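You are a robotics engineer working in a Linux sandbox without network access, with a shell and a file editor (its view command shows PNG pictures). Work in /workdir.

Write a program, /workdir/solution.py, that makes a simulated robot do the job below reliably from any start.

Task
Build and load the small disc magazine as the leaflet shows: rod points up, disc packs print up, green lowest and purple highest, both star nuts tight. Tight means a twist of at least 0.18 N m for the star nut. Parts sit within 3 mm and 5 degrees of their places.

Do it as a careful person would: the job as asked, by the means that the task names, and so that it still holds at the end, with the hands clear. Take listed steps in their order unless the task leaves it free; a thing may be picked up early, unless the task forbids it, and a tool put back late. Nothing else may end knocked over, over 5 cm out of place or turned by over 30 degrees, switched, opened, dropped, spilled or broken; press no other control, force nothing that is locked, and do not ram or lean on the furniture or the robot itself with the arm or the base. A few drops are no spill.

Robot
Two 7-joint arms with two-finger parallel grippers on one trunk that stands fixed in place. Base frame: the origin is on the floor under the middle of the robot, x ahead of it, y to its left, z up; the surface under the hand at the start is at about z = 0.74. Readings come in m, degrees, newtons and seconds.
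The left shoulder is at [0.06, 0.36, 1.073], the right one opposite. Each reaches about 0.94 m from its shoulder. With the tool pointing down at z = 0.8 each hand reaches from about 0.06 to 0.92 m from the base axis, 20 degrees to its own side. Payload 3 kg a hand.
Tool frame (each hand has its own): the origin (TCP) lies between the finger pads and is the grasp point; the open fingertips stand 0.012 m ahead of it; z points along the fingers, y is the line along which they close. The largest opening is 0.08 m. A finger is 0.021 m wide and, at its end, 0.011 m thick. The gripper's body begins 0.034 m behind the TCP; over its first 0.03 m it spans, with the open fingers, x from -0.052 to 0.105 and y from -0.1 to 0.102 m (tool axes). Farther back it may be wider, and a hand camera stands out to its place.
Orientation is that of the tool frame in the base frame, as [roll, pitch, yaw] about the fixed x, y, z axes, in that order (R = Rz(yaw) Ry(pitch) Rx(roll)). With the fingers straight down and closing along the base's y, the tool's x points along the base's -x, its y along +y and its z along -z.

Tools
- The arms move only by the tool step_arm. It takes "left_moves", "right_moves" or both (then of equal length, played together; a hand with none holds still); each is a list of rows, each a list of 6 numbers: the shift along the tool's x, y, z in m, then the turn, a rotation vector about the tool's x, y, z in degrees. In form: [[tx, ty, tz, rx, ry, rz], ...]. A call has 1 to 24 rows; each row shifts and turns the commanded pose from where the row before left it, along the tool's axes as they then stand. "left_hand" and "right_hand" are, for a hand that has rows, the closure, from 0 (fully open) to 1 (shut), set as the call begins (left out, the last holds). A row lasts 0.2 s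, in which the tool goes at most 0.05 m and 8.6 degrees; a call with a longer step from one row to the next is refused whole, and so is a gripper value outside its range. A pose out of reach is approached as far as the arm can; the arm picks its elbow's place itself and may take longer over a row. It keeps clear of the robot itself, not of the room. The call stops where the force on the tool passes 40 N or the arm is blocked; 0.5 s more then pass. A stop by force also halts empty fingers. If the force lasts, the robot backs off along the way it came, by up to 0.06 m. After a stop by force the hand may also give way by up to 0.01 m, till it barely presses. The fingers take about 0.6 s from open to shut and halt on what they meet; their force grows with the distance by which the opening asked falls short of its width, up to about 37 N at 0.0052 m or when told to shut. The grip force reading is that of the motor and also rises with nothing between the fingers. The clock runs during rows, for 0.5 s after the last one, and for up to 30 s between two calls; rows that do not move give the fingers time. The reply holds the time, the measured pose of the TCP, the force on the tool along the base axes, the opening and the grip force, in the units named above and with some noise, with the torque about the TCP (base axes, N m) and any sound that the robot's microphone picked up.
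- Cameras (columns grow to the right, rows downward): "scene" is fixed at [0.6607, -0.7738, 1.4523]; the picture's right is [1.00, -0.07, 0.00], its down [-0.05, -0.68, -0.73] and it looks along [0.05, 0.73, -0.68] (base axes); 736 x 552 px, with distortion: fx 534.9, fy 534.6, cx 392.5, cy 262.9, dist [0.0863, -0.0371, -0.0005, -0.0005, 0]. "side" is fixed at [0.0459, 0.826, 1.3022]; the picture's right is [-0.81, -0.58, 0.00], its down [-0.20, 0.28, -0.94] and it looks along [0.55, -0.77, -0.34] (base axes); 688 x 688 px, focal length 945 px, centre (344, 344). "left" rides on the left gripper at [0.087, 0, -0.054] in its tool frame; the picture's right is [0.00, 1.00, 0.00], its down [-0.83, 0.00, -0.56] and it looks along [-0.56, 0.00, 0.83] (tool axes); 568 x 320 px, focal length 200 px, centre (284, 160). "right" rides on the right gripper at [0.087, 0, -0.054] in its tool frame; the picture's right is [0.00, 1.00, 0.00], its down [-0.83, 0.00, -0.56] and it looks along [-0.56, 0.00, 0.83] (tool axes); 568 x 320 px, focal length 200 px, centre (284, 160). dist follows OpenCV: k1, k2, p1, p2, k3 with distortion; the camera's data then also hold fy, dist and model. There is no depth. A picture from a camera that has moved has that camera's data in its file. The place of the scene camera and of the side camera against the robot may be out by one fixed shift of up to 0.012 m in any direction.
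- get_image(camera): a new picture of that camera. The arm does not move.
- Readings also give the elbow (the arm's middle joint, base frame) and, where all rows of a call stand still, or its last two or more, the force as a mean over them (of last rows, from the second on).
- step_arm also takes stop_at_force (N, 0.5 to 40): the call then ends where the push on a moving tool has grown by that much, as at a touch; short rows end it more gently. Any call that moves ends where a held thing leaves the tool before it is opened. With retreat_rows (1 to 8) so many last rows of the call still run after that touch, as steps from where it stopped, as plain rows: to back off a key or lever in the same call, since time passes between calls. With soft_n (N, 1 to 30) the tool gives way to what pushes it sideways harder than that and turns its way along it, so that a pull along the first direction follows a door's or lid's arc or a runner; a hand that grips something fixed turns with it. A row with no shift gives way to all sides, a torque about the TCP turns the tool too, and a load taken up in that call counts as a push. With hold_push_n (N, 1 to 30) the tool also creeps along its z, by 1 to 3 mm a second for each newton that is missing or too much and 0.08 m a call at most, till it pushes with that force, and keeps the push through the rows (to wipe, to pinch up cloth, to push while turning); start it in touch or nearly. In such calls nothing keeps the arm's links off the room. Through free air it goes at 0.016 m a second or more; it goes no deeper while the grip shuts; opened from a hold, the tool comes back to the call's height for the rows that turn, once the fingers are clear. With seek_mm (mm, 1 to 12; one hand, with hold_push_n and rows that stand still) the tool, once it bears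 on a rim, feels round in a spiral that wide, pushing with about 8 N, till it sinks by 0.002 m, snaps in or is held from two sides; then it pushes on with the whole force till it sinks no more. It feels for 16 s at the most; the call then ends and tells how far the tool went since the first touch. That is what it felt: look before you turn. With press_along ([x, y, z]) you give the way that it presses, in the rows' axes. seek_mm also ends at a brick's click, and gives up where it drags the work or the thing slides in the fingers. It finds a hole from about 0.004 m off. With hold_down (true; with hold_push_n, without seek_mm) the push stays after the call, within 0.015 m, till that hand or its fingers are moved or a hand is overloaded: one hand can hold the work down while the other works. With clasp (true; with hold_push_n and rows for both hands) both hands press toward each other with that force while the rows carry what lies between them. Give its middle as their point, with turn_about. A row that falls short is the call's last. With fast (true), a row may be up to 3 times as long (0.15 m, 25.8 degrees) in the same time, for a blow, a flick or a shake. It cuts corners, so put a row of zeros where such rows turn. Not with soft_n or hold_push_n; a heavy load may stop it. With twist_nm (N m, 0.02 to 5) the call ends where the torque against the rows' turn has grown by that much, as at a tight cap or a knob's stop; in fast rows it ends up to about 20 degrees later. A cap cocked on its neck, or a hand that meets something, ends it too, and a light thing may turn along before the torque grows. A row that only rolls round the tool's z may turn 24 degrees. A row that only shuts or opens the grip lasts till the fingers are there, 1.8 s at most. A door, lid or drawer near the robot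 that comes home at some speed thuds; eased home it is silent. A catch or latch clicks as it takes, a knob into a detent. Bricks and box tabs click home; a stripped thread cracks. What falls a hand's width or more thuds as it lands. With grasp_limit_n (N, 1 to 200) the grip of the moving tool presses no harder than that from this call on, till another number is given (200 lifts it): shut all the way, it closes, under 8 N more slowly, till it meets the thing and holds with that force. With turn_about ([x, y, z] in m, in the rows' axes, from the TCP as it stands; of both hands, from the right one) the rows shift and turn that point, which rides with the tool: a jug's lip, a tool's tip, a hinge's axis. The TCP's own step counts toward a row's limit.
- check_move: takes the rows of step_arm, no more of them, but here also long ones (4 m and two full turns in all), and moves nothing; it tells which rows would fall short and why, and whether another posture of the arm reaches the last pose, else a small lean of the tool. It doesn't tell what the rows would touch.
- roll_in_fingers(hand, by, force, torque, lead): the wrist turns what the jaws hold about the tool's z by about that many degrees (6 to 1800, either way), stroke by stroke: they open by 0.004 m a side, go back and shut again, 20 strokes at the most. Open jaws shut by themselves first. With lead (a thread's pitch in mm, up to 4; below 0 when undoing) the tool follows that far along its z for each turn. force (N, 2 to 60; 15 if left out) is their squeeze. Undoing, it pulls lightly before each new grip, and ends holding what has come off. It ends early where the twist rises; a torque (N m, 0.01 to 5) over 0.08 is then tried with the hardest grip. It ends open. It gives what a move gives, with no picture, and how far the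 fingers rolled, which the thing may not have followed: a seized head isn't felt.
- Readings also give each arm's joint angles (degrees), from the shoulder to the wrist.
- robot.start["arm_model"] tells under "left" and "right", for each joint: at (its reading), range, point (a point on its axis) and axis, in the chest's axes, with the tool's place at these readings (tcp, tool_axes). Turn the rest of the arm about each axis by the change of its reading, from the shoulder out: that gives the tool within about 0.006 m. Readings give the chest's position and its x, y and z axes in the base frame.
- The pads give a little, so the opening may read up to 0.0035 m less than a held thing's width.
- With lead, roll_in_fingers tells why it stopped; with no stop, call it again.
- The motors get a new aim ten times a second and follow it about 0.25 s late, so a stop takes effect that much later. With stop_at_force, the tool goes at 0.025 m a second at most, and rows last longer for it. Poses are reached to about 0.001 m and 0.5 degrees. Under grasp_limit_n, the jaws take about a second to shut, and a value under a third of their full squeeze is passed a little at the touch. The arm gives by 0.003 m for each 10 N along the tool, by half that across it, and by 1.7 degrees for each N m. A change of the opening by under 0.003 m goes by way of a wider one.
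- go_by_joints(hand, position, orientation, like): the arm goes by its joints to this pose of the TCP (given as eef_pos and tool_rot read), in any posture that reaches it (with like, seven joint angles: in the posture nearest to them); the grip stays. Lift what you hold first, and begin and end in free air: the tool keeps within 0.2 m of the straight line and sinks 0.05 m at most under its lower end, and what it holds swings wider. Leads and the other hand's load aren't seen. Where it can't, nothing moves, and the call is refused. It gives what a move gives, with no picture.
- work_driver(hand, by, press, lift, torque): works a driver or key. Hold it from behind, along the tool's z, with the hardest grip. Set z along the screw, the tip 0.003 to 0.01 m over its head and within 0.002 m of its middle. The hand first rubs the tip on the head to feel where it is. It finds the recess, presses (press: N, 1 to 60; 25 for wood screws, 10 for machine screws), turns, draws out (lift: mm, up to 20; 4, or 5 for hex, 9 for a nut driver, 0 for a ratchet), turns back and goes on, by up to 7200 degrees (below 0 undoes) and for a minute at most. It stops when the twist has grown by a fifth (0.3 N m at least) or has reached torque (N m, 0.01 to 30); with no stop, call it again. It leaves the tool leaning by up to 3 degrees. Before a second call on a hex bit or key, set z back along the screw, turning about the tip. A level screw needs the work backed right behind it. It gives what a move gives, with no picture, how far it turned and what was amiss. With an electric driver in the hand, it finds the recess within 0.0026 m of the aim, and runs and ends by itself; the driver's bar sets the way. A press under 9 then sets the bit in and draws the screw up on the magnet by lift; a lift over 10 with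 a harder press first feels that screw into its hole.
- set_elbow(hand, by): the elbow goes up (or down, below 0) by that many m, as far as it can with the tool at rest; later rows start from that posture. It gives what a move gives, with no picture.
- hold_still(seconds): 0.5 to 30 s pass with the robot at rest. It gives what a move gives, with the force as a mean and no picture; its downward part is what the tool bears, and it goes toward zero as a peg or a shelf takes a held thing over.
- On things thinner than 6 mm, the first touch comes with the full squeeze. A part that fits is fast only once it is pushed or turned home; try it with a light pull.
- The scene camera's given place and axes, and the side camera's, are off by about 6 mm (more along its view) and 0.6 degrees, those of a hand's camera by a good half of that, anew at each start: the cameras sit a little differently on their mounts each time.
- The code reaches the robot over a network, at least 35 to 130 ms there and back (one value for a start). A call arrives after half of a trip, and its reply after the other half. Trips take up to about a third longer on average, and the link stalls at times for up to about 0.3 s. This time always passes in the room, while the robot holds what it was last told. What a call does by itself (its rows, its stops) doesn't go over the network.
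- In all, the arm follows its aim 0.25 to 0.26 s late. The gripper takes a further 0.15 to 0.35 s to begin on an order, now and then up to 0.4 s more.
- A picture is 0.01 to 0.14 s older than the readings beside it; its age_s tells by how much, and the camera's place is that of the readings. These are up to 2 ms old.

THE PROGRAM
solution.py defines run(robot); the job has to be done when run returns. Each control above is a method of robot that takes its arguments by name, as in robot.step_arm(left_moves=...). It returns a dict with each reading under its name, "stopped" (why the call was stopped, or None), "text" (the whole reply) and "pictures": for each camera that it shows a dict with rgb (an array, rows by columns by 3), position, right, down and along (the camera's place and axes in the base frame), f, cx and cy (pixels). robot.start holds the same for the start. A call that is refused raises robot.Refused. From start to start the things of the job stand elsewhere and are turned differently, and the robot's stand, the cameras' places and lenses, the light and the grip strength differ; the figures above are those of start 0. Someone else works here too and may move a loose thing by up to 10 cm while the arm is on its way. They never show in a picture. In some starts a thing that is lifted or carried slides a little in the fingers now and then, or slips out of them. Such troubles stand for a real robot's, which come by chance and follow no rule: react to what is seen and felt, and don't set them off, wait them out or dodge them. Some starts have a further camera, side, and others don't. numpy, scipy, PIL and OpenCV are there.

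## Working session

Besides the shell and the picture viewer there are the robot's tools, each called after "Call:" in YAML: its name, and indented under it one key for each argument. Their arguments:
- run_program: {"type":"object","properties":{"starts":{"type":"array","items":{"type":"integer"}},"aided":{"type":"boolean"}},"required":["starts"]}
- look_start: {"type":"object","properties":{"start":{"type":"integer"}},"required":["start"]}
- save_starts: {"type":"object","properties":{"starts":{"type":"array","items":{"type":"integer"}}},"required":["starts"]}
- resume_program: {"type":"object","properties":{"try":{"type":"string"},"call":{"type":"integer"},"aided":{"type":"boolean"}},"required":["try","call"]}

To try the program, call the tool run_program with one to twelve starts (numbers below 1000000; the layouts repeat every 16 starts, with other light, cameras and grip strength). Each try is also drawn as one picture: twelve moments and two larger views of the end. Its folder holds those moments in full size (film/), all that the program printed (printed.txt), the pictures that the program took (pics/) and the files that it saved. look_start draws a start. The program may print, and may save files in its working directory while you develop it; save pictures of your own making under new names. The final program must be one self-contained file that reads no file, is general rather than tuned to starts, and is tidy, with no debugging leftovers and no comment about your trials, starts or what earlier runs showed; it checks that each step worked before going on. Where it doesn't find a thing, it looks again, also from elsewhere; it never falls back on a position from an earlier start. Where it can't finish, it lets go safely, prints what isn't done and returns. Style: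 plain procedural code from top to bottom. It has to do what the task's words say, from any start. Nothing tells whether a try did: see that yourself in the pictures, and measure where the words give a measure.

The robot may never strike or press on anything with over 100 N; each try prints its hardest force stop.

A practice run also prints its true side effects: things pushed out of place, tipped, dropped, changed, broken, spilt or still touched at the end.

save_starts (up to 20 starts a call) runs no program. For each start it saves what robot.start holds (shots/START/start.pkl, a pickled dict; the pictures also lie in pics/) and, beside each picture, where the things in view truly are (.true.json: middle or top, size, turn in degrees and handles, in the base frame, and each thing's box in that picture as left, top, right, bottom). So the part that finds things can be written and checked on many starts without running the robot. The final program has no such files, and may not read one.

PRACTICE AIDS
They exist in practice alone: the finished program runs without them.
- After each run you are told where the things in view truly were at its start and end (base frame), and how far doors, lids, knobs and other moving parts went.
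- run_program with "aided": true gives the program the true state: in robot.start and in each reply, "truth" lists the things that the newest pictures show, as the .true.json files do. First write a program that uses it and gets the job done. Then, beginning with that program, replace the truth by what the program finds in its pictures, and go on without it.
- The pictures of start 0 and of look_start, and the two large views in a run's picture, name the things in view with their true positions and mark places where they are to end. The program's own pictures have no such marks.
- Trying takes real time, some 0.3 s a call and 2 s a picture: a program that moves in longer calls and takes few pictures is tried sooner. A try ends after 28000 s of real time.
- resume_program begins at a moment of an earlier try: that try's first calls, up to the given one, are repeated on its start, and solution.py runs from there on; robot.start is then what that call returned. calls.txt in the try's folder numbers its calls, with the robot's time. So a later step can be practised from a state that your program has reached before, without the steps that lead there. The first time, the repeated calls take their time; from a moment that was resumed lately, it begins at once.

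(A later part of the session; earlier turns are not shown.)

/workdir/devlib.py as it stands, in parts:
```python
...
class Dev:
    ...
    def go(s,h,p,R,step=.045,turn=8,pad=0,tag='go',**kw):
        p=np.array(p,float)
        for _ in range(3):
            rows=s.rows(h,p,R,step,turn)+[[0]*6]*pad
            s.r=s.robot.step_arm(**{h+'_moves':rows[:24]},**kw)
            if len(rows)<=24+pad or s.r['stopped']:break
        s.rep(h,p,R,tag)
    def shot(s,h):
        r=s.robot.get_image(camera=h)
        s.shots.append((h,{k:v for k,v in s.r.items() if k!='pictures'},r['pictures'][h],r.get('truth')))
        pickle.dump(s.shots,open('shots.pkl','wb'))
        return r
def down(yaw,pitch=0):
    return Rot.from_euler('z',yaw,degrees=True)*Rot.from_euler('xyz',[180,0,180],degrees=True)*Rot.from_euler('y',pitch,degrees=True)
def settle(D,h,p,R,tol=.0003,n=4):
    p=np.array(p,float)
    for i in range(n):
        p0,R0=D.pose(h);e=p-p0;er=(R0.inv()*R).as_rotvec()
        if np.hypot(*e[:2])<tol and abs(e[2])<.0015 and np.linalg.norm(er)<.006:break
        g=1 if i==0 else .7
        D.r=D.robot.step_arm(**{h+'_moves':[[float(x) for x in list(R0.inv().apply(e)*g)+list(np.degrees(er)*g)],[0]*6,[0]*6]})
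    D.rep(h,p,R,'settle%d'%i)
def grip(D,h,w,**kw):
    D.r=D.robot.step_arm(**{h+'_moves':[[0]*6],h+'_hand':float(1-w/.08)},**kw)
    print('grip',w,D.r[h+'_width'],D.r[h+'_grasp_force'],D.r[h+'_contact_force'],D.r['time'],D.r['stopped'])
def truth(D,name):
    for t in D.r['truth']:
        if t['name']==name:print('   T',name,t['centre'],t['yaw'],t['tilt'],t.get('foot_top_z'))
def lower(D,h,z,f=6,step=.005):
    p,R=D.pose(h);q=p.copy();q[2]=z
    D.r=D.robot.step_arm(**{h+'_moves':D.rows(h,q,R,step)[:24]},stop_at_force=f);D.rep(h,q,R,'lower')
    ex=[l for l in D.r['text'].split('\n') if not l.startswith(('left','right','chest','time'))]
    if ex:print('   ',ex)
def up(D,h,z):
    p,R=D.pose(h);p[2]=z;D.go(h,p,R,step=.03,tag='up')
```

```bash
cd /workdir; grep -v '^go\|^up\|^    \["stopped' runs/010_start0/printed.txt | sed 's/stopped in row.*tool got/STOP/' | cut -c1-200 | head -62
```

```text
grip 0 0.0 28.8 [0.3, -0.2, 0.5] 11.8 None
settle3 left [ 0.7301 -0.0305  0.8249] err [ 0.  -0.5 -0.1] [ 0.2 -0.2  0. ] None t 22.0 F [0.6, -0.6, -0.5] w 0.0 28.2
lower left [ 0.7309 -0.0299  0.8001] err [0.8 0.6 5.1] [ 0.  -0.2  0. ] STOP t 24.0 F [0.0, -0.5, -0.4] w 0.0 29.1
   T lift cylinder [0.739, 0.105, 0.764] 124.0 0 [0.74, 0.789]
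grip 0.02 0.02 0.1 [-0.4, 2.0, 0.7] 25.2 None
   T lift cylinder [0.739, 0.105, 0.764] 124.0 0 [0.74, 0.789]
grip 0 0.0485 38.2 [-0.1, -0.4, -0.1] 38.6 None
settle3 left [ 0.7301 -0.0299  0.822 ] err [0.  0.1 0. ] [-0.2 -0.1 -0.2] None t 47.9 F [0.1, -0.4, -1.6] w 0.0485 37.1
lower left [ 0.7305 -0.0298  0.8005] err [0.4 0.1 5.5] [ 0.1 -0.1 -0. ] STOP t 49.9 F [-1.3, -0.3, 0.7] w 0.0485 37.4
   T lift plate [0.73, -0.03, 0.79] -142.0 0 [0.783, 0.798]
grip 0.06 0.0605 0.0 [0.3, 0.1, 0.4] 51.5 None
   T lift plate [0.729, -0.03, 0.775] -142.0 0 [0.768, 0.782]
grip 0 0.0092 37.1 [-0.1, 0.2, -0.3] 62.9 None
settle3 left [ 0.7119 -0.0557  0.8656] err [-0.2 -0.2 -0.4] [ 0.1 -0.1  0.1] None t 72.7 F [0.5, 1.3, -0.7] w 0.0092 36.7
lower left [ 0.7122 -0.0554  0.8418] err [0.3 0.3 7.8] [-0.2 -0.  -0. ] STOP t 74.9 F [0.2, -1.3, -0.5] w 0.0092 36.6
grip 0.018 0.018 0.1 [0.7, 0.0, 0.7] 76.2 None
grip 0 0.0089 36.5 [-0.4, 0.2, -0.4] 83.9 None
settle3 left [ 0.748  -0.0553  0.8653] err [-0.1  0.2 -0.7] [ 0.1 -0.1 -0.2] None t 92.8 F [0.4, 0.5, -0.4] w 0.0089 37.0
lower left [ 0.7482 -0.0554  0.8418] err [ 0.2 -0.1  7.8] [0. 0. 0.] STOP t 94.9 F [0.0, -0.1, 0.9] w 0.0089 36.6
grip 0.018 0.0176 0.0 [2.9, 0.6, 0.0] 96.0 None
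grip 0 0.0092 36.7 [0.3, 0.4, -0.8] 108.5 None
settle3 left [ 0.7126 -0.0041  0.8658] err [ 0.5  0.4 -0.2] [-0.22  0.2   0.29] None t 118.1 F [1.6, -0.1, -0.6] w 0.0092 37.6
lower left [ 0.713  -0.0043  0.8447] err [ 0.4 -0.2 10.7] [ 0.37  0.   -0.1 ] STOP t 120.0 F [-0.2, -1.4, -0.6] w 0.0092 36.9
grip 0.018 0.0174 0.0 [-5.6, -3.5, 2.5] 121.5 None
grip 0 0.0089 37.0 [-0.4, -1.3, -0.1] 133.2 None
settle3 left [ 0.7484 -0.005   0.8659] err [ 0.3 -0.5 -0.1] [-0.13  0.1   0.19] None t 142.6 F [-0.4, 0.4, -1.0] w 0.0089 36.7
lower left [ 0.7479 -0.0048  0.8426] err [-0.5  0.2  8.6] [ 0.  -0.1 -0. ] STOP t 144.6 F [-0.7, 0.7, 0.7] w 0.0089 37.2
grip 0.018 0.018 0.0 [0.0, 0.0, 0.1] 145.7 None
   T guide rod [0.712, -0.056, 0.801] -88.0 0 [0.748, 0.854]
   T guide rod [0.748, -0.056, 0.801] -88.0 0 [0.748, 0.854]
   T guide rod [0.712, -0.005, 0.801] -88.0 0 [0.748, 0.854]
   T guide rod [0.748, -0.005, 0.801] -88.0 0 [0.748, 0.854]
grip 0 0.0482 37.0 [-0.7, 0.0, -0.4] 164.4 None
settle3 right [ 0.7298 -0.0298  0.8778] err [-0.3  0.2 -0.2] [0.4 0.  0.1] None t 173.4 F [0.7, 0.3, -0.5] w 0.0482 36.8
lower right [ 0.7305 -0.0315  0.8206] err [ 0.7 -1.7  9.6] [0. 0. 0.] STOP t 176.8 F [-0.4, -0.7, 1.0] w 0.0482 37.1
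   T fine disc pack [0.731, -0.031, 0.811] -6.0 0 [0.803, 0.819]
grip 0.06 0.0603 0.0 [0.0, 0.3, -0.2] 178.3 None
   T fine disc pack [0.731, -0.03, 0.79] -6.0 0 [0.782, 0.797]
grip 0 0.0481 37.5 [0.9, -0.8, 0.0] 191.9 None
settle3 right [ 0.7301 -0.0296  0.8776] err [ 0.   0.4 -0.4] [-0.   0.2  0.1] None t 202.5 F [0.0, -0.4, 0.0] w 0.0481 37.0
lower right [ 0.7296 -0.0298  0.8266] err [-0.5 -0.2  0.6] [-0.  -0.5  0. ] None t 205.2 F [0.3, 0.0, -0.1] w 0.0481 36.9
   T medium disc pack [0.73, -0.03, 0.818] -58.0 0 [0.81, 0.825]
grip 0.06 0.0601 0.0 [-0.3, -0.1, 1.4] 206.9 None
   T medium disc pack [0.73, -0.03, 0.805] -58.0 0 [0.797, 0.812]
grip 0 0.0483 37.1 [-0.5, 0.1, 0.1] 220.9 None
settle3 right [ 0.7301 -0.0294  0.8779] err [ 0.   0.6 -0.1] [-0.2  0.2  0.3] None t 231.5 F [-0.2, -0.1, -0.4] w 0.0483 37.2
lower right [ 0.7295 -0.0302  0.8413] err [-0.6 -0.8  0.3] [0. 0. 0.] None t 233.6 F [0.9, -0.4, -0.7] w 0.0483 36.9
   T coarse disc pack [0.73, -0.03, 0.832] 72.0 0 [0.824, 0.84]
grip 0.06 0.0605 0.1 [0.1, -0.1, -0.4] 234.8 None
   T coarse disc pack [0.73, -0.03, 0.819] 72.0 0 [0.812, 0.827]
grip 0 0.0577 36.3 [0.4, 0.2, 0.0] 246.6 None
settle3 right [ 0.7301 -0.0308  0.8793] err [ 0.  -0.8 -0.7] [-0.3 -0.   0.3] None t 257.8 F [0.4, 0.6, -1.1] w 0.0577 36.8
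lower right [ 0.7303 -0.0296  0.8596] err [0.2 1.2 9.6] [ 0.3  0.  -0.3] STOP t 259.6 F [0.3, -1.0, 1.5] w 0.0577 37.3
   T ring plate [0.73, -0.03, 0.851] -90.0 0 [0.845, 0.856]
grip 0.075 0.075 0.0 [-0.4, 0.1, 0.3] 260.7 None
   T ring plate [0.73, -0.029, 0.85] -90.0 0 [0.845, 0.855]
Traceback (most recent call last):
  File "solution.py", line 38, in run
```

```bash
cd /workdir; tail -9 runs/010_start0/calls.txt; cat > solution.py <<'E'
import sys; sys.path.insert(0,'/workdir')
from devlib import *
import devlib,io,contextlib
def run(robot):
    D=Dev(robot);B=np.array([.7301,-.03]);h='right'
    def pick(h,xy,z,R,w,zup=.93):
      with contextlib.redirect_stdout(io.StringIO()):
        D.go(h,[*xy,zup],R,**{h+'_hand':float(1-w/.08)});D.go(h,[*xy,z+.03],R,pad=2);D.go(h,[*xy,z],R,step=.015,pad=2);settle(D,h,[*xy,z],R)
      grip(D,h,0)
      with contextlib.redirect_stdout(io.StringIO()):up(D,h,zup)
    def place(h,xy,z0,z1,R,w,name,zup=.93,f=6):
        with contextlib.redirect_stdout(io.StringIO()):
            D.go(h,[*xy,zup],R);D.go(h,[*xy,z0],R,step=.03,pad=2)
        settle(D,h,[*xy,z0],R);lower(D,h,z1,f);truth(D,name)
    pick(h,[.747,-.152],.7605,down(108),.045)
    truth(D,'star nut')
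    place(h,B+[0,-.052],.892,.87,down(20),None,'star nut',f=3)
    D.shot('side');D.shot('right')
    for i in range(3):
        D.r=robot.roll_in_fingers(hand=h,by=1800,force=15,torque=.25,lead=1.0)
        print([l for l in D.r['text'].split('\n') if not l.startswith(('left','chest'))]);truth(D,'star nut')
        print([k for k in D.r if not k.startswith(('left','right','chest'))])
        D.shot('side')
        if D.r['stopped']:break
    up(D,h,.93);D.shot('right')
E
```

```text
171 257.8 s step_arm
172 259.6 s step_arm
173 260.7 s step_arm
174 261.9 s step_arm
175 261.9 s get_image
176 262.0 s get_image
177 264.6 s step_arm
178 265.9 s step_arm
179 267.1 s step_arm
```

Call:
resume_program:
  try: "runs/010_start0"
  call: 174
  aided: true

```text
start 0: the program ran to its end; ended at 450 s after 24 calls; force stops 0; side effects: none; picture: runs/011_start0/film.png
truly, at the start (base frame, m): lift cylinder middle [0.653, 0.13, 0.764], turned 120.0 degrees; lift plate middle [0.643, 0.06, 0.747], turned -76.0 degrees; guide rod middle [0.795, 0.247, 0.801], turned -53.0 degrees; guide rod middle [0.822, 0.21, 0.801], turned -53.0 degrees; guide rod middle [0.85, 0.173, 0.801], turned -53.0 degrees; guide rod middle [0.878, 0.137, 0.801], turned -53.0 degrees; fine disc pack middle [0.66, -0.192, 0.747], turned -25.0 degrees; medium disc pack middle [0.787, -0.256, 0.747], turned -148.0 degrees; coarse disc pack middle [0.693, -0.297, 0.747], turned -18.0 degrees; ring plate middle [0.756, -0.41, 0.745], turned 160.0 degrees; star nut middle [0.747, -0.152, 0.749], turned -12.0 degrees; star nut middle [0.867, -0.063, 0.749], turned -118.0 degrees; rod block middle [0.836, 0.192, 0.754], turned -53.0 degrees
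truly, at the end (base frame, m): lift cylinder middle [0.739, 0.105, 0.764], turned 124.0 degrees; lift plate middle [0.73, -0.03, 0.775], turned -142.0 degrees; guide rod middle [0.712, -0.056, 0.801], turned -88.0 degrees; guide rod middle [0.748, -0.056, 0.801], turned -88.0 degrees; guide rod middle [0.712, -0.005, 0.801], turned -88.0 degrees; guide rod middle [0.748, -0.005, 0.801], turned -88.0 degrees; fine disc pack middle [0.731, -0.031, 0.79], turned -6.0 degrees; medium disc pack middle [0.73, -0.029, 0.804], turned -58.0 degrees; coarse disc pack middle [0.73, -0.03, 0.819], turned 72.0 degrees; ring plate middle [0.73, -0.03, 0.85], turned -90.0 degrees; star nut middle [0.73, -0.082, 0.864], turned -129.0 degrees; star nut middle [0.867, -0.063, 0.749], turned -118.0 degrees; rod block middle [0.836, 0.192, 0.754], turned -53.0 degrees; leaflet middle [1.084, -0.096, 0.873], turned -85.0 degrees
ed in row 4 (right hand): the force on the tool changed by as much as was asked; the commanded pose now lies on the row's line, as far along as the tool got t 277.1 F [-0.9, 0.3, 0.4] w 0.0289 37.5
    ["stopped in row 4 (right hand): the force on the tool changed by as much as was asked; the commanded pose now lies on the row's line, as far along as the tool got"]
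   T star nut [0.73, -0.082, 0.87] -100.0 0 [0.861, 0.879]
   T star nut [0.867, -0.063, 0.749] -118.0 0 [0.74, 0.758]
['time: 343.4', 'right_eef_pos: [0.73, -0.0824, 0.8784]', 'right_tool_rot: [-179.5, 0.1, 90.0]', 'right_contact_force: [-0.8, -0.2, -0.3]', 'right_mean force: [-0.26, 0.05, -0.15]', 'right_torque: [0.03, 0.0, 0.01]', 'right_width: 0.0454', 'right_grasp_force: 0.1', 'right_joint angles: [33.6, 45.1, -14.6, 81.4, 12.5, 55.6, 106.0]', 'right_elbow: [0.3053, -0.2222, 1.2401]', 'fingers rolled: 1010.0', 'strokes: 7']
   T star nut [0.73, -0.082, 0.868] -30.0 0 [0.859, 0.877]
   T star nut [0.867, -0.063, 0.749] -118.0 0 [0.74, 0.758]
['stopped', 'text', 'time', 'fingers rolled', 'strokes', 'truth', 'pictures']
['time: 409.4', 'right_eef_pos: [0.7299, -0.0823, 0.8759]', 'right_tool_rot: [179.9, 0.3, 89.2]', 'right_contact_force: [-0.1, 0.2, -1.2]', 'right_mean force: [0.11, 0.1, -0.15]', 'right_torque: [-0.02, -0.02, 0.01]', 'right_width: 0.0453', 'right_grasp_force: 0.1', 'right_joint angles: [33.4, 45.0, -14.1, 82.0, 11.9, 54.5, 107.2]', 'right_elbow: [0.3066, -0.2211, 1.241]', 'fingers rolled: 900.0', 'strokes: 6']
   T star nut [0.73, -0.082, 0.865] 151.0 0 [0.856, 0.874]
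   T star nut [0.867, -0.063, 0.749] -118.0 0 [0.74, 0.758]
['stopped', 'text', 'time', 'fingers rolled', 'strokes', 'truth', 'pictures']
['time: 448.7', 'right_eef_pos: [0.7304, -0.0824, 0.8749]', 'right_tool_rot: [-179.9, -0.2, 153.5]', 'right_contact_force: [0.4, -0.2, -0.4]', 'right_mean force: [0.08, -0.08, 0.1]', 'right_torque: [0.04, 0.0, -0.01]', 'right_width: 0.0454', 'right_grasp_force: 0.0', 'right_joint angles: [24.3, 44.2, -2.3, 82.0, 2.1, 54.1, 47.9]', 'right_elbow: [0.3171, -0.2495, 1.2403]', 'fingers rolled: 287.0', 'strokes: 4', 'stopped: the twist at the wrist rose to the torque asked for']
   T star nut [0.73, -0.082, 0.864] -129.0 0 [0.855, 0.873]
   T star nut [0.867, -0.063, 0.749] -118.0 0 [0.74, 0.758]
['stopped', 'text', 'time', 'fingers rolled', 'strokes', 'truth', 'pictures']
up right [ 0.7289 -0.0815  0.9297] err [-1.5  0.9 -0.3] [0. 0. 0.] None t 449.8 F [1.1, -0.2, 0.6] w 0.0454 0.0
```

```bash
cd /workdir; cat runs/011*/printed.txt | cut -c1-900
```

```text
grip 0 0.0289 37.4 [-0.6, -2.0, 0.3] 265.1 None
   T star nut [0.748, -0.151, 0.919] -12.0 1 [0.91, 0.928]
   T star nut [0.867, -0.063, 0.749] -118.0 0 [0.74, 0.758]
settle3 right [ 0.7306 -0.0824  0.8917] err [ 0.5 -0.4 -0.3] [ 0.1  0.1 -0. ] None t 275.7 F [0.3, 0.6, -0.7] w 0.0289 37.1
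lower right [ 0.73   -0.0823  0.8814] err [-0.6  0.1 11.4] [-0.  -0.1  0. ] stopped in row 4 (right hand): the force on the tool changed by as much as was asked; the commanded pose now lies on the row's line, as far along as the tool got t 277.1 F [-0.9, 0.3, 0.4] w 0.0289 37.5
    ["stopped in row 4 (right hand): the force on the tool changed by as much as was asked; the commanded pose now lies on the row's line, as far along as the tool got"]
   T star nut [0.73, -0.082, 0.87] -100.0 0 [0.861, 0.879]
   T star nut [0.867, -0.063, 0.749] -118.0 0 [0.74, 0.758]
['time: 343.4', 'right_eef_pos: [0.73, -0.0824, 0.8784]', 'right_tool_rot: [-179.5, 0.1, 90.0]', 'right_contact_force: [-0.8, -0.2, -0.3]', 'right_mean force: [-0.26, 0.05, -0.15]', 'right_torque: [0.03, 0.0, 0.01]', 'right_width: 0.0454', 'right_grasp_force: 0.1', 'right_joint angles: [33.6, 45.1, -14.6, 81.4, 12.5, 55.6, 106.0]', 'right_elbow: [0.3053, -0.2222, 1.2401]', 'fingers rolled: 1010.0', 'strokes: 7']
   T star nut [0.73, -0.082, 0.868] -30.0 0 [0.859, 0.877]
   T star nut [0.867, -0.063, 0.749] -118.0 0 [0.74, 0.758]
['stopped', 'text', 'time', 'fingers rolled', 'strokes', 'truth', 'pictures']
['time: 409.4', 'right_eef_pos: [0.7299, -0.0823, 0.8759]', 'right_tool_rot: [179.9, 0.3, 89.2]', 'right_contact_force: [-0.1, 0.2, -1.2]', 'right_mean force: [0.11, 0.1, -0.15]', 'right_torque: [-0.02, -0.02, 0.01]', 'right_width: 0.0453', 'right_grasp_force: 0.1', 'right_joint angles: [33.4, 45.0, -14.1, 82.0, 11.9, 54.5, 107.2]', 'right_elbow: [0.3066, -0.2211, 1.241]', 'fingers rolled: 900.0', 'strokes: 6']
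   T star nut [0.73, -0.082, 0.865] 151.0 0 [0.856, 0.874]
   T star nut [0.867, -0.063, 0.749] -118.0 0 [0.74, 0.758]
['stopped', 'text', 'time', 'fingers rolled', 'strokes', 'truth', 'pictures']
['time: 448.7', 'right_eef_pos: [0.7304, -0.0824, 0.8749]', 'right_tool_rot: [-179.9, -0.2, 153.5]', 'right_contact_force: [0.4, -0.2, -0.4]', 'right_mean force: [0.08, -0.08, 0.1]', 'right_torque: [0.04, 0.0, -0.01]', 'right_width: 0.0454', 'right_grasp_force: 0.0', 'right_joint angles: [24.3, 44.2, -2.3, 82.0, 2.1, 54.1, 47.9]', 'right_elbow: [0.3171, -0.2495, 1.2403]', 'fingers rolled: 287.0', 'strokes: 4', 'stopped: the twist at the wrist rose to the torque asked for']
   T star nut [0.73, -0.082, 0.864] -129.0 0 [0.855, 0.873]
   T star nut [0.867, -0.063, 0.749] -118.0 0 [0.74, 0.758]
['stopped', 'text', 'time', 'fingers rolled', 'strokes', 'truth', 'pictures']
up right [ 0.7289 -0.0815  0.9297] err [-1.5  0.9 -0.3] [0. 0. 0.] None t 449.8 F [1.1, -0.2, 0.6] w 0.0454 0.0
```

```bash
cd /workdir; ls; cat devlib.py; cat geo.py; cat ortho.py; cat sheet.py; cat tab.py
```

```text
__pycache__
ba0.py
devlib.py
geo.py
ortho.py
pics
runs
sheet.py
shots
solution.py
start0
t.py
tab.py
v
import numpy as np, pickle, time
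from scipy.spatial.transform import Rotation as Rot
np.set_printoptions(suppress=True, linewidth=200)
class Dev:
    def __init__(s, robot):
        s.robot=robot; s.r=robot.start; s.shots=[]
    def pose(s,h):
        return np.array(s.r[h+'_eef_pos']), Rot.from_euler('xyz', s.r[h+'_tool_rot'], degrees=True)
    def rows(s,h,p,R,step=.045,turn=8,start=None):
        p0,R0=start or s.pose(h)
        dv=(R0.inv()*R).as_rotvec()
        n=int(max(1,np.ceil(np.linalg.norm(p-p0)/step),np.ceil(np.degrees(np.linalg.norm(dv))/turn)))
        rows=[];Rc=R0
        for i in range(n):
            rows.append([float(x) for x in list(Rc.inv().apply((np.array(p)-p0)/n))+list(np.degrees(dv/n))]);Rc=Rc*Rot.from_rotvec(dv/n)
        return rows
    def rep(s,h,p,R,tag=''):
        p1,R1=s.pose(h)
        print(tag,h,np.round(p1,4),'err',np.round((p1-p)*1000,1),np.round(np.degrees((R.inv()*R1).as_rotvec()),2),s.r['stopped'],'t',s.r['time'],'F',s.r[h+'_contact_force'],'w',s.r[h+'_width'],s.r[h+'_grasp_force'])
    def go(s,h,p,R,step=.045,turn=8,pad=0,tag='go',**kw):
        p=np.array(p,float)
        for _ in range(3):
            rows=s.rows(h,p,R,step,turn)+[[0]*6]*pad
            s.r=s.robot.step_arm(**{h+'_moves':rows[:24]},**kw)
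            if len(rows)<=24+pad or s.r['stopped']:break
        s.rep(h,p,R,tag)
    def shot(s,h):
        r=s.robot.get_image(camera=h)
        s.shots.append((h,{k:v for k,v in s.r.items() if k!='pictures'},r['pictures'][h],r.get('truth')))
        pickle.dump(s.shots,open('shots.pkl','wb'))
        return r
def down(yaw,pitch=0):
    return Rot.from_euler('z',yaw,degrees=True)*Rot.from_euler('xyz',[180,0,180],degrees=True)*Rot.from_euler('y',pitch,degrees=True)
def settle(D,h,p,R,tol=.0003,n=4):
    p=np.array(p,float)
    for i in range(n):
        p0,R0=D.pose(h);e=p-p0;er=(R0.inv()*R).as_rotvec()
        if np.hypot(*e[:2])<tol and abs(e[2])<.0015 and np.linalg.norm(er)<.006:break
        g=1 if i==0 else .7
        D.r=D.robot.step_arm(**{h+'_moves':[[float(x) for x in list(R0.inv().apply(e)*g)+list(np.degrees(er)*g)],[0]*6,[0]*6]})
    D.rep(h,p,R,'settle%d'%i)
def grip(D,h,w,**kw):
    D.r=D.robot.step_arm(**{h+'_moves':[[0]*6],h+'_hand':float(1-w/.08)},**kw)
    print('grip',w,D.r[h+'_width'],D.r[h+'_grasp_force'],D.r[h+'_contact_force'],D.r['time'],D.r['stopped'])
def truth(D,name):
    for t in D.r['truth']:
        if t['name']==name:print('   T',name,t['centre'],t['yaw'],t['tilt'],t.get('foot_top_z'))
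def lower(D,h,z,f=6,step=.005):
    p,R=D.pose(h);q=p.copy();q[2]=z
    D.r=D.robot.step_arm(**{h+'_moves':D.rows(h,q,R,step)[:24]},stop_at_force=f);D.rep(h,q,R,'lower')
    ex=[l for l in D.r['text'].split('\n') if not l.startswith(('left','right','chest','time'))]
    if ex:print('   ',ex)
def up(D,h,z):
    p,R=D.pose(h);p[2]=z;D.go(h,p,R,step=.03,tag='up')
import numpy as np, cv2, pickle, json
def proj(p,X):
    X=np.atleast_2d(np.asarray(X,float))-np.asarray(p['position'])
    x=X@np.asarray(p['right']);y=X@np.asarray(p['down']);z=X@np.asarray(p['along'])
    x=x/z;y=y/z
    if p.get('dist') is not None:
        k1,k2,p1,p2,k3=p['dist'];r=x*x+y*y;g=1+k1*r+k2*r*r+k3*r**3
        x,y=x*g+2*p1*x*y+p2*(r+2*x*x),y*g+p1*(r+2*y*y)+2*p2*x*y
    return np.c_[p['cx']+p['f']*x,p['cy']+p.get('fy',p['f'])*y]
def ray(p,uv):
    uv=np.atleast_2d(np.asarray(uv,float))
    K=np.array([[p['f'],0,p['cx']],[0,p.get('fy',p['f']),p['cy']],[0,0,1]])
    d=np.asarray(p.get('dist',np.zeros(5)),float)
    n=cv2.undistortPoints(uv.reshape(-1,1,2),K,d).reshape(-1,2)
    return n[:,:1]*np.asarray(p['right'])+n[:,1:]*np.asarray(p['down'])+np.asarray(p['along'])
def onz(p,uv,z):
    r=ray(p,uv);o=np.asarray(p['position'])
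    return o+r*((z-o[2])/r[:,2:])
def tri(obs):
    A=np.zeros((3,3));b=np.zeros(3)
    for p,uv in obs:
        r=ray(p,uv)[0];r/=np.linalg.norm(r);M=np.eye(3)-np.outer(r,r);A+=M;b+=M@np.asarray(p['position'])
    return np.linalg.solve(A,b)
from geo import *
def ortho(p,c,z,half,res,yaw=0):
    hx,hy=half
    u=np.arange(-hy,hy,res)+res/2;v=np.arange(-hx,hx,res)+res/2
    U,V=np.meshgrid(u,v)
    a=np.radians(yaw);ca,sa=np.cos(a),np.sin(a)
    lx=-V;ly=-U
    X=np.stack([c[0]+ca*lx-sa*ly,c[1]+sa*lx+ca*ly,np.full_like(U,z)],-1).reshape(-1,3)
    uv=proj(p,X).reshape(U.shape+(2,)).astype(np.float32)-0.5
    return cv2.remap(p['rgb'],uv[...,0],uv[...,1],cv2.INTER_CUBIC)
import sys,pickle,numpy as np,cv2
def sheet(ims,out,cols=2,scale=1.6):
    ims=[cv2.resize(i,None,fx=scale,fy=scale,interpolation=cv2.INTER_CUBIC) for i in ims]
    h=max(i.shape[0] for i in ims);w=max(i.shape[1] for i in ims)
    rows=(len(ims)+cols-1)//cols
    W=np.zeros((rows*h,cols*w,3),np.uint8)
    for k,i in enumerate(ims):
        W[k//cols*h:k//cols*h+i.shape[0],k%cols*w:k%cols*w+i.shape[1]]=i
    cv2.imwrite(out,W[...,::-1])
import json,glob,pickle,numpy as np
for s in range(16):
    th={}
    for f in glob.glob(f'shots/{s}/pics/*.true.json'):
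        for t in json.load(open(f))['things']:
            th[(t['name'],tuple(t['centre']))]=t
    d=pickle.load(open(f'shots/{s}/start.pkl','rb'))
    print('--',s,list(d['pictures']), d['left_eef_pos'],d['right_eef_pos'],d['chest position'],d['pictures']['left']['f'],d['pictures']['left']['rgb'].shape, d['left_tool_rot'],d['right_tool_rot'])
    print('   ', '; '.join(f"{k[0].replace(' disc pack','')} {k[1][0]:.3f},{k[1][1]:.3f}"+(f" y{t['yaw']:.0f}" if k[0] in('ring plate','rod block') else '')+(f" z{t['foot_top_z']}" if k[0]=='ring plate' else '')+(f" TILT{t['tilt']}" if t['tilt'] else '') for k,t in sorted(th.items()) if k[0]!='guide rod'))
```

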